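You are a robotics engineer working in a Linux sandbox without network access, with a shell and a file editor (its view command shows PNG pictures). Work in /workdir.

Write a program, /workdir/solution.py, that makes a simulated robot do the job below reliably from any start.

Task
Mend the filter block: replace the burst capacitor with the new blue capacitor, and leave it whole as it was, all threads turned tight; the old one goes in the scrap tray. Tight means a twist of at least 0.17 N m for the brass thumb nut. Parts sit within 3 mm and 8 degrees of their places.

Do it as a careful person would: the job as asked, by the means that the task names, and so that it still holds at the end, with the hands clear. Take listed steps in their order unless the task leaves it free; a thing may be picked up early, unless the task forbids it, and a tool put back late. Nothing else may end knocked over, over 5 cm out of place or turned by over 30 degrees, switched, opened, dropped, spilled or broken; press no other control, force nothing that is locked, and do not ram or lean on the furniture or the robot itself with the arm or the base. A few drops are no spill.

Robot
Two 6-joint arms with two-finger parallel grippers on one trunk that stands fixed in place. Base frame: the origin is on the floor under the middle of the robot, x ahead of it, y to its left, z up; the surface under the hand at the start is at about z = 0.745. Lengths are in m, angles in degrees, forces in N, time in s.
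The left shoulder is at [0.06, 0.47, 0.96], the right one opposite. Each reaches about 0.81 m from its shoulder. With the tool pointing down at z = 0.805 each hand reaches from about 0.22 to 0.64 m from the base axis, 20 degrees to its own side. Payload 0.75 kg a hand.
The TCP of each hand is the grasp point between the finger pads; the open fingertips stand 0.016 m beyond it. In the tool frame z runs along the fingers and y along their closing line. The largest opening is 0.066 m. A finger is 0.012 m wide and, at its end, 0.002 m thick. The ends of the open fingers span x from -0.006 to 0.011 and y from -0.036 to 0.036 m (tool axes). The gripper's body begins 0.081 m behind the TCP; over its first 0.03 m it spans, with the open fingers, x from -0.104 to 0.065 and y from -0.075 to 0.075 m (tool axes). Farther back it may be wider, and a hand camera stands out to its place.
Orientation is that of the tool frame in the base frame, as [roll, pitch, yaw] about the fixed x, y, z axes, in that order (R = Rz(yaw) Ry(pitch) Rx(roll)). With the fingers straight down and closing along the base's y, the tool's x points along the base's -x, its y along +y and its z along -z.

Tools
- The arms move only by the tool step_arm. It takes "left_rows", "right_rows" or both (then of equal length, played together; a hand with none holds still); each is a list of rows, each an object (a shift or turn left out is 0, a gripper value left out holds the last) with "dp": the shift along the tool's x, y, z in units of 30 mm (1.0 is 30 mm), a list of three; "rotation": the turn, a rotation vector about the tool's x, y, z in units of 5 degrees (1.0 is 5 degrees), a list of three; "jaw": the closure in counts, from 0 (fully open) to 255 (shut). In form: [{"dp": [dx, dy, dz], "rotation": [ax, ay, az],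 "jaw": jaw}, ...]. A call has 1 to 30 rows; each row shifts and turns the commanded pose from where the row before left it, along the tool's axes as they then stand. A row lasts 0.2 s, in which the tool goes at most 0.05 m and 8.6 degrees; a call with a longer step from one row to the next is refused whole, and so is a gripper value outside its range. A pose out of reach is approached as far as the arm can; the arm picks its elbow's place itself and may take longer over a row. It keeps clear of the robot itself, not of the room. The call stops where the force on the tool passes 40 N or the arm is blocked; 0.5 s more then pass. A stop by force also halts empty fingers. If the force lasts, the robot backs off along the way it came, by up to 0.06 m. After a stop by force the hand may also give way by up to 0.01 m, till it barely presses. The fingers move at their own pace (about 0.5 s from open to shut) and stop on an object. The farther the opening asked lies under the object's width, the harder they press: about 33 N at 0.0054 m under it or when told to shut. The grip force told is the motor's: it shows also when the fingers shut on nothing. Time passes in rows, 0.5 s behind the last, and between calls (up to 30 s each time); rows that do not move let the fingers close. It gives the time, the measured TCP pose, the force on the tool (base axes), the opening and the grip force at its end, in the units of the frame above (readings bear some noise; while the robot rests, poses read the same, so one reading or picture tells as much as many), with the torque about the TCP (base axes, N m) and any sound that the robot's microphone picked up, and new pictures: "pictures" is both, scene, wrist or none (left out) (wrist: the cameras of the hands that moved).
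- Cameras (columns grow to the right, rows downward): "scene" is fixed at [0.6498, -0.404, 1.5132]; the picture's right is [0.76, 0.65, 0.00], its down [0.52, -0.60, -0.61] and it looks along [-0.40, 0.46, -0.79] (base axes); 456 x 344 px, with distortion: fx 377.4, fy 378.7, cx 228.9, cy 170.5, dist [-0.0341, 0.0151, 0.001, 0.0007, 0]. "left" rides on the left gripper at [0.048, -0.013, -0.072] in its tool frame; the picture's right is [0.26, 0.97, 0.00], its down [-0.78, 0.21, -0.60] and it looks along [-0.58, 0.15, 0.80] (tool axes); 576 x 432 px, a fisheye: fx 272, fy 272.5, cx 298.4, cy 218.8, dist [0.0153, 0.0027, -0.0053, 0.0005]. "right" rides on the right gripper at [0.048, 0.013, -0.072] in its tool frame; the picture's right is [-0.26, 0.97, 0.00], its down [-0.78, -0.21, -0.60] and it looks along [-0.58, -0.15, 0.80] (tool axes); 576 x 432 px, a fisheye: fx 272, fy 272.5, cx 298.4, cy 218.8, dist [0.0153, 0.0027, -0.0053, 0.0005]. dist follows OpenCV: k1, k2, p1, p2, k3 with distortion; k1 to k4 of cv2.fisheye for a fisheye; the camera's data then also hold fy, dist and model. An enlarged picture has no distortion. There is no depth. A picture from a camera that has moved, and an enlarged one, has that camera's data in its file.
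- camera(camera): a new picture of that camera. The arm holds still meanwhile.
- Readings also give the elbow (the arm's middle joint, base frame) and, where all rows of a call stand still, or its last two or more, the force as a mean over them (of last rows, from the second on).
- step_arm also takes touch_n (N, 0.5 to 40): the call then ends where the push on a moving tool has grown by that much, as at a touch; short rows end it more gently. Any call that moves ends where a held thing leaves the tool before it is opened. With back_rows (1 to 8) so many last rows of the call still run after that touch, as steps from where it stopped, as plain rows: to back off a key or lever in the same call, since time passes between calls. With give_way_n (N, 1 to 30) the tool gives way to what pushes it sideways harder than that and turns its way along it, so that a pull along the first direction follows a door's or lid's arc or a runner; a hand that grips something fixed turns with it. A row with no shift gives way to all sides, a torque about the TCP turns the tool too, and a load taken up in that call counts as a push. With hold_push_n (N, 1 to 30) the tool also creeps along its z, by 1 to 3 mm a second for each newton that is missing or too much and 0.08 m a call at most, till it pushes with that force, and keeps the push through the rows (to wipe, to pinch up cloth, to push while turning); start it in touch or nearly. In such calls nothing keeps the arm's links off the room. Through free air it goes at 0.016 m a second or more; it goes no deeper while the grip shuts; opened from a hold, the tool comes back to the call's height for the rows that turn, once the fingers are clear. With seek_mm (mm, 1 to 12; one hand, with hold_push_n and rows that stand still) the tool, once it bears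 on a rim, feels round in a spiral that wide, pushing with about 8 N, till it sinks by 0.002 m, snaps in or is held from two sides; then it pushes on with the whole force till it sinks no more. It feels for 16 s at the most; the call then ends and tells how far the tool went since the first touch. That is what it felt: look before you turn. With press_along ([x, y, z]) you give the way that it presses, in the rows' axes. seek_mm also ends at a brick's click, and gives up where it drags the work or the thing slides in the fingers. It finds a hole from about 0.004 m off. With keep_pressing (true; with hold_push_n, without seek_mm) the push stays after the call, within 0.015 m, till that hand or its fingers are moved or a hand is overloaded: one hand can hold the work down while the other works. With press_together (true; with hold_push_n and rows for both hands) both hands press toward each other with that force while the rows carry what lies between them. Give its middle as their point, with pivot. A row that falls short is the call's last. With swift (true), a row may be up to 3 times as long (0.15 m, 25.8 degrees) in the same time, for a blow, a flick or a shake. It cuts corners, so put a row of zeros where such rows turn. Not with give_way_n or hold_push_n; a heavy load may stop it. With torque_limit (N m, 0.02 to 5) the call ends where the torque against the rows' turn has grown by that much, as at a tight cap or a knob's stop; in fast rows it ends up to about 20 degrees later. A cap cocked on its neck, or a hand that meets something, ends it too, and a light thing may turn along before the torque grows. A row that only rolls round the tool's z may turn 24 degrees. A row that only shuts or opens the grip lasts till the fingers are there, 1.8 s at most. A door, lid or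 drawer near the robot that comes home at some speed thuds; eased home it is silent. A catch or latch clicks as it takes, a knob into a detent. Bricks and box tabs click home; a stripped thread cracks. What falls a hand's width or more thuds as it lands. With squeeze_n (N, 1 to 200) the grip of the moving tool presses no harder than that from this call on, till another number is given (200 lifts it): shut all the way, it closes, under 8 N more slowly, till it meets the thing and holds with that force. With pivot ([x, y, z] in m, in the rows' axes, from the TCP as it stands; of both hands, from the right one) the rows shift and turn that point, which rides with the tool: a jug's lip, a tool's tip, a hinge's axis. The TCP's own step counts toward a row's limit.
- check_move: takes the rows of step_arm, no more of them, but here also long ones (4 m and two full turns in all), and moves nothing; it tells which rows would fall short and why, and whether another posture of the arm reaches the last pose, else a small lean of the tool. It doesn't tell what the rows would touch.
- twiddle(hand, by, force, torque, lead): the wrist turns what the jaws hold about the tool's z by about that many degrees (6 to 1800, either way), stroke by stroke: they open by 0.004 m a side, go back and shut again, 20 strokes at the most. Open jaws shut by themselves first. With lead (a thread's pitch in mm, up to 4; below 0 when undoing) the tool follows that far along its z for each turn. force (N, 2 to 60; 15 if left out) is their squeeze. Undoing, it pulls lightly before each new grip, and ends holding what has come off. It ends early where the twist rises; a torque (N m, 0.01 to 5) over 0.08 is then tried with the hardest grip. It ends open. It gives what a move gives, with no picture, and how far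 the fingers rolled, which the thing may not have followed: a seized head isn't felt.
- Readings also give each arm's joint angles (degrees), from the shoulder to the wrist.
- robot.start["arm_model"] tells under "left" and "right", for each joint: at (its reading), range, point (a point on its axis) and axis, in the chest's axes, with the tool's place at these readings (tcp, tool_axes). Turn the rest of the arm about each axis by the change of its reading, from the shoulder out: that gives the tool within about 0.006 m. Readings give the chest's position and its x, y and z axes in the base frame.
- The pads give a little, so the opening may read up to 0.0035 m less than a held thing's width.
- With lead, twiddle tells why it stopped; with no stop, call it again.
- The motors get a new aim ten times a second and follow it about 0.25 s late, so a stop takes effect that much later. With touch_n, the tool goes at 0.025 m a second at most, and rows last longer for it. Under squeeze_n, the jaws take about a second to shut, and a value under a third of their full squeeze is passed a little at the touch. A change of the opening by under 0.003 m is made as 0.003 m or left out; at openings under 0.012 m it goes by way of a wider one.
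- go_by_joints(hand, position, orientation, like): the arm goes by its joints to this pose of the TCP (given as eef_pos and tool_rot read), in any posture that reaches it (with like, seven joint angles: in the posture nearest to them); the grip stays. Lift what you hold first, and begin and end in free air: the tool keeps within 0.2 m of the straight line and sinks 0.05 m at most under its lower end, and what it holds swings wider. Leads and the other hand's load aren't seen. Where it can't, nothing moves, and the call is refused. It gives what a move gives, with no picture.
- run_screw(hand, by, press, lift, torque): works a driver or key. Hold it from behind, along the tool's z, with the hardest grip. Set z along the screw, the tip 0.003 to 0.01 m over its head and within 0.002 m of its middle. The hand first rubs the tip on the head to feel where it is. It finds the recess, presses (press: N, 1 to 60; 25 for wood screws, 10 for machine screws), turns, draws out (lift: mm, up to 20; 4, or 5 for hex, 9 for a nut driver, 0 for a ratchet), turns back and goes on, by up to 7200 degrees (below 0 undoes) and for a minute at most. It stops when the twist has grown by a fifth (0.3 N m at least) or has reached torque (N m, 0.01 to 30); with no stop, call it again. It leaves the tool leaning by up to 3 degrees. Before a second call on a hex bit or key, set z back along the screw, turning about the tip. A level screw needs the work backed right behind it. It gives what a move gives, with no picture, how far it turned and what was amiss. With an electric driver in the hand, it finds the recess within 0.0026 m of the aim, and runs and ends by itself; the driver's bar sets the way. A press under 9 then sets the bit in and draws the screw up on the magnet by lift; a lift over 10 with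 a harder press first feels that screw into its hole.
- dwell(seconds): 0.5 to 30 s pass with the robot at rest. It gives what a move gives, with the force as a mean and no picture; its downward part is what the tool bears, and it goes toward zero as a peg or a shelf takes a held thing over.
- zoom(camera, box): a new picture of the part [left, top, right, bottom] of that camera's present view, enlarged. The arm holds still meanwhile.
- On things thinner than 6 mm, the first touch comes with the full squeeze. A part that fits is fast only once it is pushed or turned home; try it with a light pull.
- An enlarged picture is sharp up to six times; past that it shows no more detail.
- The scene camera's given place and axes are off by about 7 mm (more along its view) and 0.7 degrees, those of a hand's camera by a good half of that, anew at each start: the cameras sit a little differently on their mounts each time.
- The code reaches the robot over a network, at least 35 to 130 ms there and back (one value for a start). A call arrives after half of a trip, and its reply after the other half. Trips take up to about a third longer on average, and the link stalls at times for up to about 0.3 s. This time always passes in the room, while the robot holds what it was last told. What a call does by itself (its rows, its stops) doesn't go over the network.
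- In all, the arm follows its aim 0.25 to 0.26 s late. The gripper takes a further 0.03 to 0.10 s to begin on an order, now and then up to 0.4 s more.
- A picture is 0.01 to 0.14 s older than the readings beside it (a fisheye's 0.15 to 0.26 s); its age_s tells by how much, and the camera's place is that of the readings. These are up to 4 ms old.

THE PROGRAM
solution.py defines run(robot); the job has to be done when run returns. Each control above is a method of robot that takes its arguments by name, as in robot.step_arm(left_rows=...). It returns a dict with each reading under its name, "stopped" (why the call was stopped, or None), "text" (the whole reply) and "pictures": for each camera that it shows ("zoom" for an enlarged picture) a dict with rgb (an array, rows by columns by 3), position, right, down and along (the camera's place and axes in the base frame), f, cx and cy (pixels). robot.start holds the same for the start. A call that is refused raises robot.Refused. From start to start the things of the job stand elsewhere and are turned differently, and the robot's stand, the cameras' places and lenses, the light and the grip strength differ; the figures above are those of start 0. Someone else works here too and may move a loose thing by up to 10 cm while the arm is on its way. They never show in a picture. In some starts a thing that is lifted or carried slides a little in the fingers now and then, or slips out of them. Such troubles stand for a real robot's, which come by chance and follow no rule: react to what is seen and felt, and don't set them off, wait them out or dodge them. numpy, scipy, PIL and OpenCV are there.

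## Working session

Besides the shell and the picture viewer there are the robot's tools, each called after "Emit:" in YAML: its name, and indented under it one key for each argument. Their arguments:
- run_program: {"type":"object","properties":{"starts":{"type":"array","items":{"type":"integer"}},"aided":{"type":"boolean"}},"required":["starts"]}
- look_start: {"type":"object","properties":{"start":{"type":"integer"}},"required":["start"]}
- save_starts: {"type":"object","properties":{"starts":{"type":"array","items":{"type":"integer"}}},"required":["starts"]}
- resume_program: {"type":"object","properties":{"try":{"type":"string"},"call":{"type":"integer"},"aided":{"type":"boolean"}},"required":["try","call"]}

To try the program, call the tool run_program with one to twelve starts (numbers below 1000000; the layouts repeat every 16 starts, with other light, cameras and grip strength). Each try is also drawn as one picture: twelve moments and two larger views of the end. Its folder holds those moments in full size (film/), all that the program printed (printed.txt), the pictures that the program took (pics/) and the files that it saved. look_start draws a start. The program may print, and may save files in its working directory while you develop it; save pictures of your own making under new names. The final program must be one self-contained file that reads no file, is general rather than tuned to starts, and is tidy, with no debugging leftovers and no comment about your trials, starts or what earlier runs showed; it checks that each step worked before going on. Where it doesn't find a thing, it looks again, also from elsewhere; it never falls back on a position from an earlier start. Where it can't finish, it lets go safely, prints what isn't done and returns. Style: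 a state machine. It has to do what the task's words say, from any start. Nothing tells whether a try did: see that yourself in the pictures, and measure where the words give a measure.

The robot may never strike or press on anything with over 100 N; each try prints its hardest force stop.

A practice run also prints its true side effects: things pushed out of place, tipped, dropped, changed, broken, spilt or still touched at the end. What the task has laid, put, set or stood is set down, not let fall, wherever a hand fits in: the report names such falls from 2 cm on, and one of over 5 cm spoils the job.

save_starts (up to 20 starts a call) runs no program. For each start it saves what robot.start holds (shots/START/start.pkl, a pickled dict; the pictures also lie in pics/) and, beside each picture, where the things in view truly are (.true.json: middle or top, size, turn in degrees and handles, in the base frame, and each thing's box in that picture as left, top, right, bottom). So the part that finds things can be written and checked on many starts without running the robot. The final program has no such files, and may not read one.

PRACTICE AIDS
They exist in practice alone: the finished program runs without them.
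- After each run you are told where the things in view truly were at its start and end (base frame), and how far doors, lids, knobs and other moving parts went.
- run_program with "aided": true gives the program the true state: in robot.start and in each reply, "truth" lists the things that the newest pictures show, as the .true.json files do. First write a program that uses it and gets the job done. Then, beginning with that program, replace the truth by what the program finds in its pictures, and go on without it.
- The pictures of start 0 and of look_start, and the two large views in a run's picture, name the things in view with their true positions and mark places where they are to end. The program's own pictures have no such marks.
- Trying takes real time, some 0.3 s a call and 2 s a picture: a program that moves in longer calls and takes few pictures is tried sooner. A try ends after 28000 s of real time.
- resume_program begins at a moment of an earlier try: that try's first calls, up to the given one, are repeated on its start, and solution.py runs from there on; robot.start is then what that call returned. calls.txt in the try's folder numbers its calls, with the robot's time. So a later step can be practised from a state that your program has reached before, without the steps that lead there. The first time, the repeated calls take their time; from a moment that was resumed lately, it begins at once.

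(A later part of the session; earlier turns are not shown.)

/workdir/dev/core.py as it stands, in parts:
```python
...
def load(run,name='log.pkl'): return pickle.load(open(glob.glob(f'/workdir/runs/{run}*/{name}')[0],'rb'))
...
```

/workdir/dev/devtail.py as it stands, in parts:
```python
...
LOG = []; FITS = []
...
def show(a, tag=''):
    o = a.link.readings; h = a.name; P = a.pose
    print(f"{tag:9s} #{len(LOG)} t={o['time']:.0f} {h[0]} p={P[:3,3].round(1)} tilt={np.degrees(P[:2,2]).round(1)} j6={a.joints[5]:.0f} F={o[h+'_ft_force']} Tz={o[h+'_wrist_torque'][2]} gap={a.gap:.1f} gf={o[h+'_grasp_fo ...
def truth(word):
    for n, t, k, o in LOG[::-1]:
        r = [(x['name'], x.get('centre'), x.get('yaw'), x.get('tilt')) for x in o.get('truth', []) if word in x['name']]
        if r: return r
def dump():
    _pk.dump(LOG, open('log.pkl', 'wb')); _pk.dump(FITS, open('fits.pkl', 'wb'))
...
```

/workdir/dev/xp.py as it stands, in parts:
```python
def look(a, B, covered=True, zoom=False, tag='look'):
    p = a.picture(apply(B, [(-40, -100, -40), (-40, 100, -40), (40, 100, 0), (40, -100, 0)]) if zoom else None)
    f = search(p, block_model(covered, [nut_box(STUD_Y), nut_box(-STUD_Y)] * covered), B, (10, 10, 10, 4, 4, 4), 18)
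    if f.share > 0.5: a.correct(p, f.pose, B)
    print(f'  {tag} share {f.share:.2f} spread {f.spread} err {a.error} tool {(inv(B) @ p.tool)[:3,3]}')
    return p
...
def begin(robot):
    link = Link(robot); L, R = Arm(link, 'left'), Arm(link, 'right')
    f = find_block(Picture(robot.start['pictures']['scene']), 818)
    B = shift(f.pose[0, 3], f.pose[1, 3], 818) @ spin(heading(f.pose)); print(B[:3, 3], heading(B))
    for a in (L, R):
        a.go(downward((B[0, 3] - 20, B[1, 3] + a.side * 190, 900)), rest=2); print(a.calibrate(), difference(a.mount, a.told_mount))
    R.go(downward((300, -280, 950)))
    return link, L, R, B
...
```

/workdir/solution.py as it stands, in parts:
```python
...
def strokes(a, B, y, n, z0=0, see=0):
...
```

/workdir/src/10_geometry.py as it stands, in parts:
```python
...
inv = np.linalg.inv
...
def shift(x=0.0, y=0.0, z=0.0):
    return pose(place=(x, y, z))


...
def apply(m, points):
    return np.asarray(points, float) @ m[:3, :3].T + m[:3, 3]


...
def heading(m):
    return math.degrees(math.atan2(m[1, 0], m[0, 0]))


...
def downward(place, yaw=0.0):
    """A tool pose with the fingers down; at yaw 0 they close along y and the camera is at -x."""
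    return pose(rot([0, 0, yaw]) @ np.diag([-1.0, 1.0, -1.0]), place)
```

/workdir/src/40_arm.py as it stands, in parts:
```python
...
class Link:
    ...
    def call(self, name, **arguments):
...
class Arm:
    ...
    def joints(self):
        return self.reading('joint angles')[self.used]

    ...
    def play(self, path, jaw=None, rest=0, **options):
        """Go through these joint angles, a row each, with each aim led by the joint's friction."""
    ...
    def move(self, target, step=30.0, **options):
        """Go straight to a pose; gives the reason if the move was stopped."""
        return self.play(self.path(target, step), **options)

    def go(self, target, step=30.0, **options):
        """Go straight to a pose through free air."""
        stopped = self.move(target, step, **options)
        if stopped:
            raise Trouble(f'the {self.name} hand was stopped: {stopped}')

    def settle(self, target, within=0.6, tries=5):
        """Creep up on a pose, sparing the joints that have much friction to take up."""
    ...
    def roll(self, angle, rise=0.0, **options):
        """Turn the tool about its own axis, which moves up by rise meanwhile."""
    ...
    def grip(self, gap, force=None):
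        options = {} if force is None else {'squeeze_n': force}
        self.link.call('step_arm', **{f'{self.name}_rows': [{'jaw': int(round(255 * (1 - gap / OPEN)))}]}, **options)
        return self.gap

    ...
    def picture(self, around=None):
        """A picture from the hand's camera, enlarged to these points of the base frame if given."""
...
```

```bash
cd /workdir; cat src/30_parts.py src/40_arm.py
```

```text
# ---------------------------------------------------------------- the hand and the parts

TIP = 16.0                      # the fingertips stand so far beyond the TCP
PAD_X = 4.0                     # the middle of a fingertip, along the tool's x
# Cross-sections of a finger from its tip up, with y counted from its inner face.
FINGER_SOLID = np.array([[(x0, 0, z), (x1, 0, z), (x1, y, z), (x0, y, z)] for x0, x1, y, z in (
    (-1.5, 9.5, 1.5, 16), (-4.5, 13.5, 9, -4), (-7, 19, 18, -25), (-9, 24, 34, -33), (-12, 24, 45, -55))], float)

# The block's frame lies in the middle of the cover's top; x points to the choke.
BOARD_Z = -61.0                 # the wooden board that everything stands on
DECK_Z = -36.0                  # the brown deck under the cover
STUD_Y = 64.0
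NUT_RADIUS, NUT_HEIGHT = 12.6, 10.7
COVER_BOX = (np.array([-29.0, -76, -36]), np.array([29.0, 76, -0.5]))
CHOKE_BOX = (np.array([50.0, -30, -40]), np.array([95.0, 30, 5]))

LABEL = rectangle(-13.13, 13.13, -35.2, 35.2, 0.3, 'warm')
DECK = rectangle(-33.85, 33.85, -81.7, 81.7, -35.4, 'warm', 3, 3)
PLATE = rectangle(-40, 96, -100.05, 100.05, -40.2, 'warm', 3, 4)


def finger_edges(gap):
    """The outlines of both fingertips, in the tool's frame."""
    edges = None
    for side in (-1, 1):
        y = side * gap / 2
        outline = (segment((-4.3, y, -4), (-1, y, TIP), 'light', 1, 1) + segment((-1, y, TIP), (9, y, TIP), 'light', 1, 1)
                   + segment((9.5, y, TIP), (13.6, y + side * 8.7, -4), 'light', 1, 4))
        outline = outline if side > 0 else -outline
        edges = outline if edges is None else edges + outline
    return edges


def nut_box(y):
    return np.array([-13.0, y - 13, 0]), np.array([13.0, y + 13, 14])


def nut_edges(eye):
    """A nut's outline against grey; its frame lies in the middle of its underside."""
    return circle((0, 0, NUT_HEIGHT), NUT_RADIUS, 'warm').facing_away(eye)


def block_model(covered, boxes=()):
    def model(eye):
        edges = DECK.facing_away(eye) + -PLATE.facing_away(eye)
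        if covered:
            edges = edges + LABEL
        return edges.unhidden(eye, [CHOKE_BOX, *boxes] + [COVER_BOX] * covered)
    return model


def label_candidates(picture, height):
    """Poses of the block at which the picture shows a yellow label on grey, best first."""
    frame = shift(picture.camera[0, 3], picture.camera[1, 3], height)
    if picture.tool is None:
        frame[:2, 3] = 400, 0
    plan = np.nan_to_num(plan_view(picture, 'yellow', frame, 400, 500, 2.0))
    x, y = np.mgrid[-50:51:2, -50:51:2]
    yaws = np.arange(-90, 90, 10.0)
    scores = []
    for yaw in np.radians(yaws):
        u, v = abs(x * math.cos(yaw) + y * math.sin(yaw)), abs(y * math.cos(yaw) - x * math.sin(yaw))
        inside, around = (u < 12) & (v < 33), (u > 15) & (u < 27) & (v < 45)
        scores.append(cv2.filter2D(plan, -1, (inside / inside.sum() - 2 * around / around.sum()).astype(np.float32)))
    scores = np.array(scores)
    for _ in range(3):
        k, i, j = np.unravel_index(scores.argmax(), scores.shape)
        scores[:, max(i - 20, 0):i + 20, max(j - 20, 0):j + 20] = -9
        for yaw in (yaws[k], yaws[k] + 180):
            yield frame @ shift(2 * i - 400, 2 * j - 500) @ spin(yaw)


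def find_block(picture, height):
    """The closed block, wherever it is in the picture, or None."""
    for guess in label_candidates(picture, height):
        label = Fit(picture, lambda eye: LABEL, guess, (10, 10, 20, 1, 1, 10), (8, 5, 3))
        if label.share > 0.4:
            fit = search(picture, block_model(True), label.pose, (10, 10, 10, 4, 4, 4), 6)
            if fit.share > 0.55:
                return fit
    return None


# ---------------------------------------------------------------- the arms

OPEN = 66.0
FRICTION = np.array([0.28, 0.65, 0.22, 0.05, 0.05, 0.22])   # how far each joint trails its aim
MAX_SPAN = 588.0                                            # from the shoulder to the wrist


class Link:
    """The robot, with its newest readings."""

    def __init__(self, robot):
        self.robot, self.readings = robot, robot.start

    def call(self, name, **arguments):
        try:
            reply = getattr(self.robot, name)(**arguments)
        except self.robot.Refused as refusal:
            raise Trouble(f'{name} was refused: {refusal}') from None
        if 'left_eef_pos' in reply:
            self.readings = reply
        return reply


class Arm:
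    """One arm.  Its poses are true ones: the readings, put right by what the camera last saw."""

    def __init__(self, link, name):
        self.link, self.name = link, name
        self.side = 1 if name == 'left' else -1
        model = link.readings['arm_model'][name]
        chest = 1000 * np.array(link.readings['chest position'])
        self.used = [0, 1, 3, 4, 5, 6]
        self.zero = np.array(model['at'])[self.used]
        self.limits = np.array(model['range'])[self.used]
        self.axes = np.array(model['axis'])[self.used]
        self.axes /= norm(self.axes, axis=1)[:, None]
        self.points = 1000 * np.array(model['point'])[self.used] + chest
        self.tool_at_zero = from_axes(model['tool_axes'], 1000 * np.array(model['tcp']) + chest)
        self.wrist = apply(inv(self.tool_at_zero), self.points[4])
        self.roll_sense = np.sign(self.axes[5] @ self.tool_at_zero[:3, 2])
        self.lens = Picture(link.readings['pictures'][name])
        self.told_mount = inv(self.read_pose()) @ self.lens.camera
        self.mount = self.told_mount
        self.error = np.zeros(6)
        self.lead = np.zeros(6)

    # readings

    def reading(self, key):
        return np.array(self.link.readings[f'{self.name}_{key}'])

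    def read_pose(self):
        turn = Rotation.from_euler('xyz', self.reading('tool_rot'), degrees=True).as_matrix()
        return pose(turn, 1000 * self.reading('eef_pos'))

    @property
    def pose(self):
        return displaced(self.read_pose(), self.error)

    @property
    def joints(self):
        return self.reading('joint angles')[self.used]

    @property
    def gap(self):
        return 1000 * float(self.reading('finger_gap'))

    # kinematics

    def forward(self, joints):
        """The tool's pose at these joint angles, and how it changes with each of them."""
        m, axes, points = np.eye(4), [], []
        for axis, point, angle in zip(self.axes, self.points, joints - self.zero):
            axes.append(m[:3, :3] @ axis)
            points.append(apply(m, point))
            turn = rot(axis * angle)
            m = m @ pose(turn, point - turn @ point)
        m = m @ self.tool_at_zero
        return m, np.c_[np.radians(np.cross(axes, m[:3, 3] - np.array(points))), axes].T

    def inverse(self, target, joints):
        for _ in range(25):
            now, slope = self.forward(joints)
            miss = difference(target, now)
            if norm(miss) < 0.01:
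                return joints
            step = np.linalg.solve(slope, miss)
            joints = joints + step / max(1.0, abs(step).max() / 15)
        raise Trouble(f'the {self.name} hand cannot reach its goal')

    def span(self, target):
        return norm(apply(displaced(target, -self.error), self.wrist) - self.points[1])

    def roll_joint(self, target):
        """About the angle of the last joint at a pose with the fingers down."""
        outward = apply(target, self.wrist) - self.points[1]
        bearing = math.degrees(math.atan2(outward[1], outward[0]))
        return self.roll_sense * wrap(bearing - heading(target) + 180)

    # moves

    def play(self, path, jaw=None, rest=0, **options):
        """Go through these joint angles, a row each, with each aim led by the joint's friction."""
        start = before = self.joints
        lead, rows = self.lead, []
        aim = self.forward(before + lead)[0]
        for joints in path:
            lead = np.where(abs(joints - before) > 0.03, np.sign(joints - before) * FRICTION, lead)
            before, new_aim = joints, self.forward(joints + lead)[0]
            step = inv(aim) @ new_aim
            rows.append({'dp': list(step[:3, 3] / 30), 'rotation': list(rotvec(step) / 5)})
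            aim = new_aim
        rows += [{'dp': [0, 0, 0]} for _ in range(rest)]
        if jaw is not None:
            rows[0]['jaw'] = int(round(255 * (1 - jaw / OPEN)))
        for first in range(0, len(rows), 30):
            reply = self.link.call('step_arm', **{f'{self.name}_rows': rows[first:first + 30]}, **options)
            if reply['stopped']:
                self.lead = np.zeros(6)
                return reply['stopped']
        self.lead = (before + lead - self.joints).clip(-FRICTION, FRICTION) if len(path) else self.lead
        return None

    def path(self, target, step):
        """Joint angles along the straight way to a pose."""
        joints = self.joints
        start, way = self.forward(joints)[0], difference(target, self.pose)
        roll = self.roll_sense * (self.roll_joint(target) - joints[5])
        roll = wrap(way[5] + roll) - roll
        tilt = rotvec(rot(way[3:]) @ rot(-roll * UP))
        count = math.ceil(max(norm(way[:3]) / step, (abs(roll) + norm(tilt)) / 7.0, 1e-6))
        path = []
        for part in np.arange(1, count + 1) / count:
            turn = rot(part * tilt) @ rot(part * roll * UP) @ start[:3, :3]
            joints = self.inverse(pose(turn, start[:3, 3] + part * way[:3]), joints)
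            path.append(joints)
        return path

    def move(self, target, step=30.0, **options):
        """Go straight to a pose; gives the reason if the move was stopped."""
        return self.play(self.path(target, step), **options)

    def go(self, target, step=30.0, **options):
        """Go straight to a pose through free air."""
        stopped = self.move(target, step, **options)
        if stopped:
            raise Trouble(f'the {self.name} hand was stopped: {stopped}')

    def settle(self, target, within=0.6, tries=5):
        """Creep up on a pose, sparing the joints that have much friction to take up."""
        for _ in range(tries):
            miss = difference(target, self.pose)
            if norm(miss[:2]) < within and abs(miss[2]) < 1.5 * within and norm(miss[3:]) < 1.0:
                return
            joints = self.joints
            slope = self.forward(joints)[1]
            weights = np.array([1, 1, 0.7, 1, 1, 1.5])
            best = None
            for held in ((), (1,), (0,), (0, 1), (1, 2), (0, 1, 2)):
                free = [j for j in range(6) if j not in held]
                step = np.zeros(6)
                step[free] = np.linalg.lstsq(slope[:, free] * weights[:, None], miss * weights, rcond=None)[0]
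                take_up = abs(np.sign(step) * FRICTION - self.lead) * (abs(step) > 0.03) * norm(slope[:3], axis=0)
                cost = norm((slope @ step - miss) * weights) ** 2 + norm(0.12 * take_up) ** 2
                if best is None or cost < best[0]:
                    best = cost, step
            if abs(best[1]).max() > 3:
                self.go(target, 10, rest=1)
            else:
                self.play([joints + best[1]], rest=1)

    def roll(self, angle, rise=0.0, **options):
        """Turn the tool about its own axis, which moves up by rise meanwhile."""
        count = math.ceil(abs(angle) / options.pop('step', 23.5))
        rows = [{'dp': [0, 0, -rise / 30 / count], 'rotation': [0, 0, angle / count / 5]} for _ in range(count)]
        jaw = options.pop('jaw', None)
        if jaw is not None:
            rows = [{'jaw': int(round(255 * (1 - jaw / OPEN)))}] + rows
        return self.link.call('step_arm', **{f'{self.name}_rows': rows}, **options)['stopped']

    def grip(self, gap, force=None):
        options = {} if force is None else {'squeeze_n': force}
        self.link.call('step_arm', **{f'{self.name}_rows': [{'jaw': int(round(255 * (1 - gap / OPEN)))}]}, **options)
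        return self.gap

    # pictures

    def picture(self, around=None):
        """A picture from the hand's camera, enlarged to these points of the base frame if given."""
        if around is None:
            data = self.link.call('camera', camera=self.name)['pictures'][self.name]
        else:
            at = self.lens.project(apply(inv(self.pose @ self.mount), around))
            size = np.array(self.lens.rgb.shape[1::-1])
            half = np.clip(np.ptp(at, axis=0).max() / 2 + 10, 48, 170)
            middle = ((at.min(0) + at.max(0)) / 2).clip(half, size - half)
            box = [int(v) for v in (*(middle - half), *(middle + half))]
            data = self.link.call('zoom', camera=self.name, box=box)['pictures']['zoom']
        picture = Picture(data)
        picture.read_tool = picture.camera @ inv(self.told_mount)
        picture.gap = self.gap
        self.place_camera(picture)
        return picture

    def place_camera(self, picture):
        picture.tool = displaced(picture.read_tool, self.error)
        picture.camera = picture.tool @ self.mount

    def calibrate(self):
        """Find from the open fingertips how the camera sits on the hand."""
        edges = finger_edges(self.gap)
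        picture = self.picture(apply(self.pose, edges.points))
        to_camera = inv(picture.tool) @ picture.camera
        frame = pose(to_camera[:3, :3], (PAD_X, 0, TIP))
        local = edges.moved(inv(frame))
        fit = search(picture, lambda eye: local, picture.tool @ frame, (6, 6, 6, 0.5, 0.5, 0.5), 9, 0.75, False)
        if fit.share < 0.6:
            return False
        self.mount = frame @ inv(fit.pose) @ picture.camera
        return True

    def correct(self, picture, seen, true):
        """Put the readings right, given where a part was seen and where it truly is."""
        self.error = difference(true @ inv(seen) @ picture.tool, picture.read_tool)
        self.place_camera(picture)
```

```bash
cd /workdir/dev; cat mk.sh devtail.py xp.py core.py mont.py; tail -60 ../solution.py
```

```text
#!/bin/bash
cat /workdir/src/[0-9]*.py /workdir/dev/devtail.py - > /workdir/solution.py

# ================= dev only
import pickle as _pk, time as _tm
np.set_printoptions(precision=2, suppress=True, linewidth=170)
LOG = []; FITS = []
_call = Link.call
def _logged(self, name, **k):
    o = _call(self, name, **k); LOG.append((name, '', k, o)); return o
Link.call = _logged
_init = Fit.__init__
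def _fit(self, picture, *a, **k):
    _init(self, picture, *a, **k)
    if hasattr(self, 'edges'): FITS.append((len(LOG) - 1, picture.project(apply(inv(picture.camera) @ self.pose, self.edges.points)).astype(np.float32), self.good, self.share))
Fit.__init__ = _fit
def show(a, tag=''):
    o = a.link.readings; h = a.name; P = a.pose
    print(f"{tag:9s} #{len(LOG)} t={o['time']:.0f} {h[0]} p={P[:3,3].round(1)} tilt={np.degrees(P[:2,2]).round(1)} j6={a.joints[5]:.0f} F={o[h+'_ft_force']} Tz={o[h+'_wrist_torque'][2]} gap={a.gap:.1f} gf={o[h+'_grasp_force']} {str(o['stopped'] or '')[:70]}")
def truth(word):
    for n, t, k, o in LOG[::-1]:
        r = [(x['name'], x.get('centre'), x.get('yaw'), x.get('tilt')) for x in o.get('truth', []) if word in x['name']]
        if r: return r
def dump():
    _pk.dump(LOG, open('log.pkl', 'wb')); _pk.dump(FITS, open('fits.pkl', 'wb'))
def snap(name, *things):
    link = [t for t in things if isinstance(t, Link)][0] if any(isinstance(t, Link) for t in things) else things[0].link
    r, link.robot = link.robot, None
    _pk.dump(things, open(f'snap_{name}.pkl', 'wb')); link.robot = r
    print(f'snap {name} at call {BASE + len(LOG)}')
BASE = 0
def restore(robot, path, base=0):
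    global BASE
    BASE = base
    class U(_pk.Unpickler):
        def find_class(self, m, n): return globals()[n] if n in globals() and not m.startswith(('numpy', 'scipy', 'builtins')) else super().find_class(m, n)
    things = U(open(path, 'rb')).load()
    link = [t for t in things if isinstance(t, Link)][0] if any(isinstance(t, Link) for t in things) else things[0].link
    link.robot = robot
    return things
def look(a, B, covered=True, zoom=False, tag='look'):
    p = a.picture(apply(B, [(-40, -100, -40), (-40, 100, -40), (40, 100, 0), (40, -100, 0)]) if zoom else None)
    f = search(p, block_model(covered, [nut_box(STUD_Y), nut_box(-STUD_Y)] * covered), B, (10, 10, 10, 4, 4, 4), 18)
    if f.share > 0.5: a.correct(p, f.pose, B)
    print(f'  {tag} share {f.share:.2f} spread {f.spread} err {a.error} tool {(inv(B) @ p.tool)[:3,3]}')
    return p
def nut_look(a, guess):
    p = a.picture(apply(guess, [(18, 18, 0), (-18, -18, 11), (18, -18, 0), (-18, 18, 11)]))
    f = search(p, nut_edges, guess, (3, 3, 3, .1, .1, .1), 4)
    print(f'  nut share {f.share:.2f} rel {(inv(guess) @ f.pose)[:3,3]} in tool {(inv(p.tool) @ f.pose)[:3,3]}')
    return f
def begin(robot):
    link = Link(robot); L, R = Arm(link, 'left'), Arm(link, 'right')
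    f = find_block(Picture(robot.start['pictures']['scene']), 818)
    B = shift(f.pose[0, 3], f.pose[1, 3], 818) @ spin(heading(f.pose)); print(B[:3, 3], heading(B))
    for a in (L, R):
        a.go(downward((B[0, 3] - 20, B[1, 3] + a.side * 190, 900)), rest=2); print(a.calibrate(), difference(a.mount, a.told_mount))
    R.go(downward((300, -280, 950)))
    return link, L, R, B
def unscrew(a, B, y, strokes=10):
    N = B @ shift(0, y, 0)
    yaw = 0
    a.go(B @ downward((0, y, 45), yaw), jaw=44, rest=2); show(a); look(a, B); look(a, B, zoom=True)
    a.settle(B @ downward((0, y, 32), yaw)); show(a); look(a, B)
    a.roll(a.roll_sense * (a.roll_sense * 160 - a.joints[5])); a.play([], rest=1); show(a, 'wound'); look(a, B)
    T = B @ downward((0, y, 18), heading(inv(B) @ a.pose) - 180)
    a.go(T, 5, rest=1); show(a, 'down'); a.settle(T); show(a, 'settled'); look(a, B); nut_look(a, N)
    a.settle(T); show(a, 'settled')
    for i in range(strokes):
        a.grip(0, 30); show(a, 'grip')
        a.roll(-40, step=8); show(a, 'turn'); a.roll(-280, rise=1.0); show(a, 'turn'); print(truth('nut'))
        a.grip(38); a.play([], rest=1); show(a, 'open'); look(a, B); nut_look(a, N @ shift(z=i + 1))
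        a.roll(320); a.play([], rest=1); show(a, 'back'); look(a, B)
        T = B @ downward((0, y, 19 + i), heading(inv(B) @ a.pose) - 180); a.settle(T)
import glob, pickle, sys
exec(''.join(open(f).read() for f in sorted(glob.glob('/workdir/src/[0-9]*.py'))))
np.set_printoptions(precision=2, suppress=True, linewidth=170)
def load(run,name='log.pkl'): return pickle.load(open(glob.glob(f'/workdir/runs/{run}*/{name}')[0],'rb'))
def sheet(ims,cols,name='/tmp/m.png',cell=None):
    if cell: ims=[cv2.resize(i,(cell,int(i.shape[0]*cell/i.shape[1])),interpolation=cv2.INTER_AREA) for i in ims]
    h=max(i.shape[0] for i in ims); w=max(i.shape[1] for i in ims); S=np.zeros((h*((len(ims)+cols-1)//cols),w*cols,3),np.uint8)
    for k,i in enumerate(ims): S[k//cols*h:k//cols*h+i.shape[0],k%cols*w:k%cols*w+i.shape[1]]=i
    cv2.imwrite(name,S[...,::-1])
def dots(im,pts,col,r=1):
    for u in pts: cv2.circle(im,tuple(int(v) for v in np.round(u).clip(-1e4,1e4)),r,col,-1)
def drawfit(p,f,im=None):
    im=p.rgb.astype(np.uint8).copy() if im is None else im
    if hasattr(f,'edges'):
        uv=p.pixels(apply(f.pose,f.edges.points)); dots(im,uv[f.good],(0,255,0)); dots(im,uv[~f.good],(255,0,255))
    return im
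#!/usr/bin/env python3
import sys
from PIL import Image, ImageDraw
import os
# usage: mont.py cols cell files...
cols=int(sys.argv[1]); cell=int(sys.argv[2]); fs=sys.argv[3:]
ims=[Image.open(f).convert('RGB') for f in fs]
ims=[i.resize((cell,int(i.height*cell/i.width)),Image.LANCZOS) for i in ims]
h=max(i.height for i in ims); rows=(len(ims)+cols-1)//cols
M=Image.new('RGB',(cols*cell,rows*h)); d=ImageDraw.Draw(M)
for k,(i,f) in enumerate(zip(ims,fs)):
    M.paste(i,((k%cols)*cell,(k//cols)*h)); d.text(((k%cols)*cell+3,(k//cols)*h+3),os.path.basename(f)[:-4],fill=(0,255,0))
M.save('/tmp/m.png')
    BASE = base
    class U(_pk.Unpickler):
        def find_class(self, m, n): return globals()[n] if n in globals() and not m.startswith(('numpy', 'scipy', 'builtins')) else super().find_class(m, n)
    things = U(open(path, 'rb')).load()
    link = [t for t in things if isinstance(t, Link)][0] if any(isinstance(t, Link) for t in things) else things[0].link
    link.robot = robot
    return things
def look(a, B, covered=True, zoom=False, tag='look'):
    p = a.picture(apply(B, [(-40, -100, -40), (-40, 100, -40), (40, 100, 0), (40, -100, 0)]) if zoom else None)
    f = search(p, block_model(covered, [nut_box(STUD_Y), nut_box(-STUD_Y)] * covered), B, (10, 10, 10, 4, 4, 4), 18)
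    if f.share > 0.5: a.correct(p, f.pose, B)
    print(f'  {tag} share {f.share:.2f} spread {f.spread} err {a.error} tool {(inv(B) @ p.tool)[:3,3]}')
    return p
def nut_look(a, guess):
    p = a.picture(apply(guess, [(18, 18, 0), (-18, -18, 11), (18, -18, 0), (-18, 18, 11)]))
    f = search(p, nut_edges, guess, (3, 3, 3, .1, .1, .1), 4)
    print(f'  nut share {f.share:.2f} rel {(inv(guess) @ f.pose)[:3,3]} in tool {(inv(p.tool) @ f.pose)[:3,3]}')
    return f
def begin(robot):
    link = Link(robot); L, R = Arm(link, 'left'), Arm(link, 'right')
    f = find_block(Picture(robot.start['pictures']['scene']), 818)
    B = shift(f.pose[0, 3], f.pose[1, 3], 818) @ spin(heading(f.pose)); print(B[:3, 3], heading(B))
    for a in (L, R):
        a.go(downward((B[0, 3] - 20, B[1, 3] + a.side * 190, 900)), rest=2); print(a.calibrate(), difference(a.mount, a.told_mount))
    R.go(downward((300, -280, 950)))
    return link, L, R, B
def unscrew(a, B, y, strokes=10):
    N = B @ shift(0, y, 0)
    yaw = 0
    a.go(B @ downward((0, y, 45), yaw), jaw=44, rest=2); show(a); look(a, B); look(a, B, zoom=True)
    a.settle(B @ downward((0, y, 32), yaw)); show(a); look(a, B)
    a.roll(a.roll_sense * (a.roll_sense * 160 - a.joints[5])); a.play([], rest=1); show(a, 'wound'); look(a, B)
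    T = B @ downward((0, y, 18), heading(inv(B) @ a.pose) - 180)
    a.go(T, 5, rest=1); show(a, 'down'); a.settle(T); show(a, 'settled'); look(a, B); nut_look(a, N)
    a.settle(T); show(a, 'settled')
    for i in range(strokes):
        a.grip(0, 30); show(a, 'grip')
        a.roll(-40, step=8); show(a, 'turn'); a.roll(-280, rise=1.0); show(a, 'turn'); print(truth('nut'))
        a.grip(38); a.play([], rest=1); show(a, 'open'); look(a, B); nut_look(a, N @ shift(z=i + 1))
        a.roll(320); a.play([], rest=1); show(a, 'back'); look(a, B)
        T = B @ downward((0, y, 19 + i), heading(inv(B) @ a.pose) - 180); a.settle(T)
def strokes(a, B, y, n, z0=0, see=0):
    a.go(B @ downward((0, y, 45), 0), jaw=40, rest=2); look(a, B)
    a.roll(a.roll_sense * (a.roll_sense * 163 - a.joints[5])); a.play([], rest=1); look(a, B)
    T = B @ downward((0, y, 18), heading(inv(B) @ a.pose) - 180)
    a.settle(T @ shift(z=-14)); a.go(T, 5, rest=1); a.settle(T); look(a, B); a.settle(T)
    for i in range(n):
        a.grip(0, 30); a.roll(-326, rise=1.0)
        a.grip(36)
        if i >= see: a.play([], rest=1); show(a, f'open{i}'); nut_look(a, B @ shift(0, y, min(i + 1, 9))); print(truth('nut'))
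        a.roll(326)
        T = B @ downward((0, y, 19 + min(i, 8)), heading(inv(B) @ a.pose) - 180); a.settle(T, 1.0, 2)
def run(robot):
    import os
    print(os.getcwd(), os.path.exists('/workdir/NOTES.md'), os.__name__, __name__)
    try:
        link, L, R, B = begin(robot)
        strokes(L, B, 64, 12, see=6)
        snap('a', link, L, R, B)
    finally: dump()
```

View /workdir/start0/pics/000_scene.png

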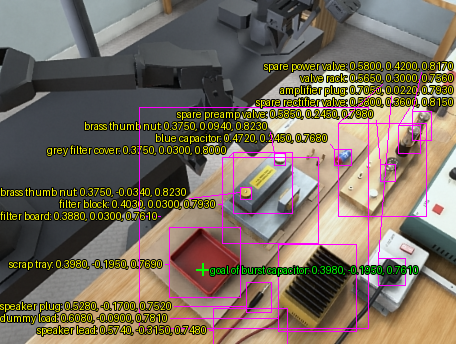

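```bash
cd /workdir; ls runs/012_start0 runs/012_start0/pics; cat runs/012_start0/printed.txt; tail -30 runs/012_start0/calls.txt; cat shots/0/pics/*scene*.true.json | head -c 4000; ls shots/0 shots/0/pics
```

```text
runs/012_start0:
calls.txt
film
film.png
fits.pkl
log.pkl
pics
printed.txt
snap_a.pkl
solution.py

runs/012_start0/pics:
000_left.json
000_left.png
000_right.json
000_right.png
000_scene.json
000_scene.png
002_zoom.json
002_zoom.png
004_zoom.json
004_zoom.png
008_left.json
008_left.png
012_left.json
012_left.png
022_left.json
022_left.png
079_zoom.json
079_zoom.png
089_zoom.json
089_zoom.png
096_zoom.json
096_zoom.png
103_zoom.json
103_zoom.png
110_zoom.json
110_zoom.png
120_zoom.json
120_zoom.png
/workdir/runs/012_start0 True os <run_path>
[369.42  42.65 818.  ] -0.06478126804848018
True [-0.4   2.19  0.83  0.18 -0.04  0.33]
True [-4.48 -2.74  2.87 -0.04 -0.25 -0.46]
  look share 0.98 spread [0.13 0.17 0.24 0.19 0.19 0.13] err [-4.04 17.74  1.01 -0.22  3.23  3.83] tool [-6.43 82.47 40.85]
  look share 0.97 spread [0.13 0.14 0.25 0.19 0.38 0.15] err [-4.8  19.8   0.76 -1.52  3.49  3.94] tool [-5.73 82.11 40.62]
  look share 0.97 spread [0.11 0.13 0.18 0.14 0.39 0.19] err [-4.35 20.52  0.4  -1.28  3.6   4.16] tool [ 0.18 63.75 16.92]
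open6     #62 t=94 l p=[369.  107.5 842.4] tilt=[-0.3  1.2] j6=170 F=[-1.5, 2.2, -0.6] Tz=-0.01 gap=36.2 gf=0.0 
  nut share 0.40 rel [-1.21 -0.61 -0.3 ] in tool [ 0.87  0.12 18.26]
[('brass thumb nut', [0.374, 0.093, 0.829], -37.0, 0), ('brass thumb nut', [0.375, -0.034, 0.823], -90.0, 0)]
open7     #70 t=106 l p=[370.  105.6 843.7] tilt=[0.3 0.6] j6=171 F=[-0.1, 0.9, 0.9] Tz=-0.05 gap=36.4 gf=0.0 
  nut share 0.44 rel [-0.71 -0.73 -0.53] in tool [-1.26  0.01 18.44]
[('brass thumb nut', [0.374, 0.094, 0.829], -76.0, 0), ('brass thumb nut', [0.375, -0.035, 0.823], -90.0, 0)]
open8     #76 t=116 l p=[369.3 106.4 843.9] tilt=[0.  0.8] j6=171 F=[-0.2, 0.0, -0.5] Tz=-0.04 gap=35.5 gf=0.1 
  nut share 0.31 rel [-0.46 -1.43 -1.  ] in tool [ 0.61 -0.34 17.87]
[('brass thumb nut', [0.374, 0.094, 0.829], -118.0, 0), ('brass thumb nut', [0.375, -0.035, 0.823], -90.0, 0)]
open9     #82 t=126 l p=[368.9 107.1 844.5] tilt=[-0.2  1. ] j6=171 F=[-0.4, -0.2, -1.4] Tz=-0.01 gap=35.8 gf=0.1 
  nut share 0.39 rel [-1.07 -0.73 -1.98] in tool [ 0.59 -0.04 19.52]
[('brass thumb nut', [0.374, 0.093, 0.829], -152.0, 0), ('brass thumb nut', [0.375, -0.035, 0.823], -90.0, 0)]
open10    #88 t=135 l p=[368.6 107.4 845.3] tilt=[-0.2  1. ] j6=171 F=[-0.1, 0.5, -0.2] Tz=-0.05 gap=36.4 gf=0.1 
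  nut share 0.38 rel [-0.93 -0.69 -1.68] in tool [ 1.04 -0.16 20.01]
[('brass thumb nut', [0.374, 0.093, 0.829], 175.0, 0), ('brass thumb nut', [0.375, -0.035, 0.823], -90.0, 0)]
open11    #96 t=147 l p=[368.8 106.7 845.9] tilt=[-0.5  0.5] j6=171 F=[-0.2, 0.9, -0.3] Tz=-0.03 gap=36.2 gf=0.1 
  nut share 0.39 rel [-1.07 -1.02 -1.86] in tool [ 0.63 -0.45 20.7 ]
[('brass thumb nut', [0.374, 0.093, 0.829], 141.0, 0), ('brass thumb nut', [0.375, -0.035, 0.823], -90.0, 0)]
Traceback (most recent call last):
  File "solution.py", line 735, in run
    snap('a', link, L, R, B)
    ~~~~^^^^^^^^^^^^^^^^^^^^
  File "solution.py", line 672, in snap
    _pk.dump(things, open(f'snap_{name}.pkl', 'wb')); link.robot = r
    ~~~~~~~~^^^^^^^^^^^^^^^^^^^^^^^^^^^^^^^^^^^^^^^^
_pickle.PicklingError: Can't pickle <class '<run_path>.Link'>: import of module '<run_path>' failed
69 105.2 s step_arm
70 106.0 s step_arm
71 106.1 s zoom
72 109.6 s step_arm
73 110.6 s step_arm
74 114.0 s step_arm
75 115.0 s step_arm
76 115.8 s step_arm
77 115.8 s zoom
78 119.5 s step_arm
79 120.5 s step_arm
80 123.8 s step_arm
81 124.8 s step_arm
82 125.6 s step_arm
83 125.7 s zoom
84 129.2 s step_arm
85 130.2 s step_arm
86 133.6 s step_arm
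87 134.6 s step_arm
88 135.4 s step_arm
89 135.5 s zoom
90 139.0 s step_arm
91 140.0 s step_arm
92 141.2 s step_arm
93 142.2 s step_arm
94 145.6 s step_arm
95 146.6 s step_arm
96 147.3 s step_arm
97 147.4 s zoom
98 151.0 s step_arm
{"time_s": 0.0, "things": [{"name": "grey filter cover", "centre": [0.375, 0.03, 0.8], "size": [0.152, 0.058, 0.036], "yaw": -90.0, "tilt": 0, "foot_top_z": [0.782, 0.818], "box": [233, 152, 292, 213]}, {"name": "blue capacitor", "centre": [0.472, 0.245, 0.768], "size": [0.022, 0.044, 0.022], "yaw": 171.0, "tilt": 9, "foot_top_z": [0.755, 0.78], "box": [334, 149, 351, 165]}, {"name": "brass thumb nut", "centre": [0.375, 0.094, 0.823], "size": [0.025, 0.025, 0.011], "yaw": -90.0, "tilt": 0, "foot_top_z": [0.818, 0.829], "box": [274, 153, 285, 165]}, {"name": "brass thumb nut", "centre": [0.375, -0.034, 0.823], "size": [0.025, 0.025, 0.011], "yaw": -90.0, "tilt": 0, "foot_top_z": [0.818, 0.829], "box": [240, 187, 251, 199]}, {"name": "scrap tray", "top": [0.398, -0.195, 0.761], "size": [0.09, 0.11], "yaw": -90.0}, {"name": "scrap tray", "centre": [0.398, -0.195, 0.769], "size": [0.1, 0.12, 0.025], "yaw": -90.0, "tilt": 0, "foot_top_z": [0.757, 0.782], "box": [169, 227, 240, 297]}, {"name": "filter block", "centre": [0.403, 0.03, 0.793], "size": [0.2, 0.136, 0.073], "yaw": -90.0, "tilt": 0, "foot_top_z": [0.757, 0.83], "box": [222, 157, 318, 243]}, {"name": "filter board", "centre": [0.388, 0.03, 0.761], "size": [0.62, 0.22, 0.032], "yaw": -90.0, "tilt": 0, "foot_top_z": [0.745, 0.777], "box": [139, 107, 368, 328]}, {"name": "speaker plug", "centre": [0.528, -0.17, 0.752], "size": [0.013, 0.013, 0.07], "yaw": -177.0, "tilt": 90, "foot_top_z": [0.745, 0.758], "box": [246, 282, 271, 312]}, {"name": "dummy load", "centre": [0.608, -0.09, 0.781], "size":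 [0.14, 0.085, 0.072], "yaw": -90.0, "tilt": 0, "foot_top_z": [0.745, 0.817], "box": [278, 244, 356, 331]}, {"name": "speaker lead", "centre": [0.574, -0.315, 0.748], "corners": [[0.575, -0.452, 0.748], [0.585, -0.16, 0.757], [0.528, -0.211, 0.752], [0.544, -0.449, 0.748]], "top_z": 0.757, "box": [213, 308, 287, 347]}, {"name": "spare preamp valve", "centre": [0.585, 0.245, 0.798], "size": [0.021, 0.021, 0.056], "yaw": -90.0, "tilt": 0, "foot_top_z": [0.769, 0.826], "box": [380, 164, 395, 181]}, {"name": "spare rectifier valve", "centre": [0.58, 0.36, 0.815], "size": [0.032, 0.032, 0.09], "yaw": -90.0, "tilt": 0, "foot_top_z": [0.77, 0.86], "box": [398, 125, 420, 153]}, {"name": "amplifier plug", "centre": [0.705, 0.022, 0.793], "size": [0.036, 0.04, 0.043], "yaw": -90.0, "tilt": 0, "foot_top_z": [0.772, 0.815], "box": [378, 258, 405, 285]}, {"name": "valve rack", "centre": [0.565, 0.3, 0.756], "size": [0.3, 0.09, 0.022], "yaw": -90.0, "tilt": 0, "foot_top_z": [0.745, 0.767], "box": [338, 123, 426, 216]}, {"name": "spare power valve", "centre": [0.58, 0.42, 0.817], "size": [0.032, 0.032, 0.094], "yaw": -90.0, "tilt": 0, "foot_top_z": [0.77, 0.864], "box": [412, 111, 431, 140]}]}shots/0:
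pics
start.pkl

shots/0/pics:
000_left.json
000_left.png
000_left.true.json
000_right.json
000_right.png
000_right.true.json
000_scene.json
000_scene.png
000_scene.true.json
```

```bash
cd /workdir/dev; python3 - <<'EOF'
s=open('devtail.py').read()
i=s.index('def snap(')
s=s[:i]+'''import sys as _sys, types as _ty
def _mod():
    m = _ty.ModuleType(__name__); m.__dict__.update(globals()); _sys.modules[__name__] = m
BASE = 0
def snap(name, *things):
    _mod()
    link = things[0] if isinstance(things[0], Link) else things[0].link
    r, link.robot = link.robot, None
    try: _pk.dump(things, open(f'snap_{name}.pkl', 'wb'))
    finally: link.robot = r
    print(f'snap {name} at call {BASE + len(LOG)}')
def restore(robot, run, name, base=0):
    global BASE
    import glob
    BASE = base; _mod()
    things = _pk.load(open(glob.glob(f'/workdir/runs/{run}*/snap_{name}.pkl')[0], 'rb'))
    link = things[0] if isinstance(things[0], Link) else things[0].link
    link.robot = robot
    return things
'''
open('devtail.py','w').write(s)
s=open('xp.py').read()
i=s.index('def unscrew')
s=s[:i]+'''def strokes(a, B, y, n):
    a.go(B @ downward((0, y, 45), 0), jaw=40, rest=2); look(a, B)
    a.roll(a.roll_sense * (a.roll_sense * 160 - a.joints[5])); a.play([], rest=1); look(a, B)
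    T = B @ downward((0, y, 18), heading(inv(B) @ a.pose) - 180)
    a.settle(T @ shift(z=-14)); a.go(T, 5, rest=1); a.settle(T); look(a, B); a.settle(T)
    yaw = heading(inv(B) @ a.pose) - 180
    for i in range(n):
        a.grip(0, 30); a.roll(-320, rise=1.0)
        if i == n - 1: break
        a.grip(36)
        a.roll(320)
        a.settle(B @ downward((0, y, 19 + min(i, 5)), yaw), 1.0, 2)
def up(a, dz, step=10, **k):
    return a.move(shift(z=dz) @ a.pose, step, **k)
def park_nut(a, B, x, y):
    show(a, 'held'); up(a, 10, 2); show(a, 'lift'); up(a, 25, 10, rest=2); show(a, 'lift'); print(truth('nut'))
    a.picture(); a.picture(apply(a.pose, [(-25, -25, 10), (25, 25, 10)]))
    a.go(B @ downward((x, y, 50), 0)); a.go(B @ downward((x, y, -32), 0), rest=2); look(a, B)
    print(a.move(B @ downward((x, y, -52), 0), 2, touch_n=4)); show(a, 'touch')
    a.grip(40); up(a, 100, 25, rest=2); a.picture(); print(truth('nut'))
'''
open('xp.py','w').write(s)
EOF
(cat xp.py; cat <<'EOF'
def run(robot):
    try:
        link, L, R, B = begin(robot)
        strokes(L, B, 64, 7); park_nut(L, B, -60, 150)
        L.go(downward((300, 300, 950)))
        strokes(R, B, -64, 7); park_nut(R, B, -70, -135)
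        R.go(downward((300, -300, 950)))
        snap('a', link, L, R, B)
        a = L
        a.go(B @ downward((0, 0, 50), 90), jaw=66, rest=2); show(a); look(a, B)
        a.settle(B @ downward((0, 0, 25), 90)); look(a, B); a.settle(B @ downward((0, 0, 22), 90))
        a.go(B @ downward((0, 0, 0), 90), 5, rest=1); show(a, 'down'); a.grip(0, 30); show(a, 'grip')
        up(a, 16, 2); show(a, 'lift'); up(a, 50, 6, rest=2); show(a, 'lift'); a.picture()
        a.go(B @ downward((-50, 220, 90), 90), rest=2); show(a)
        snap('b', link, L, R, B)
        link.call('zoom', camera='scene', box=[200, 130, 320, 250])
        a = R
        a.go(B @ downward((-10, -20, 60), 0), rest=2); look(a, B, False); a.picture(apply(B, [(-40, -80, -30), (40, 80, -30)]))
        for n, t, k, o in LOG[-2:]: print([x for x in o['truth'] if 'capac' in x['name'] or 'cover' in x['name']])
    finally: dump()
EOF
) | ./mk.sh
```

```text
(no output)
```

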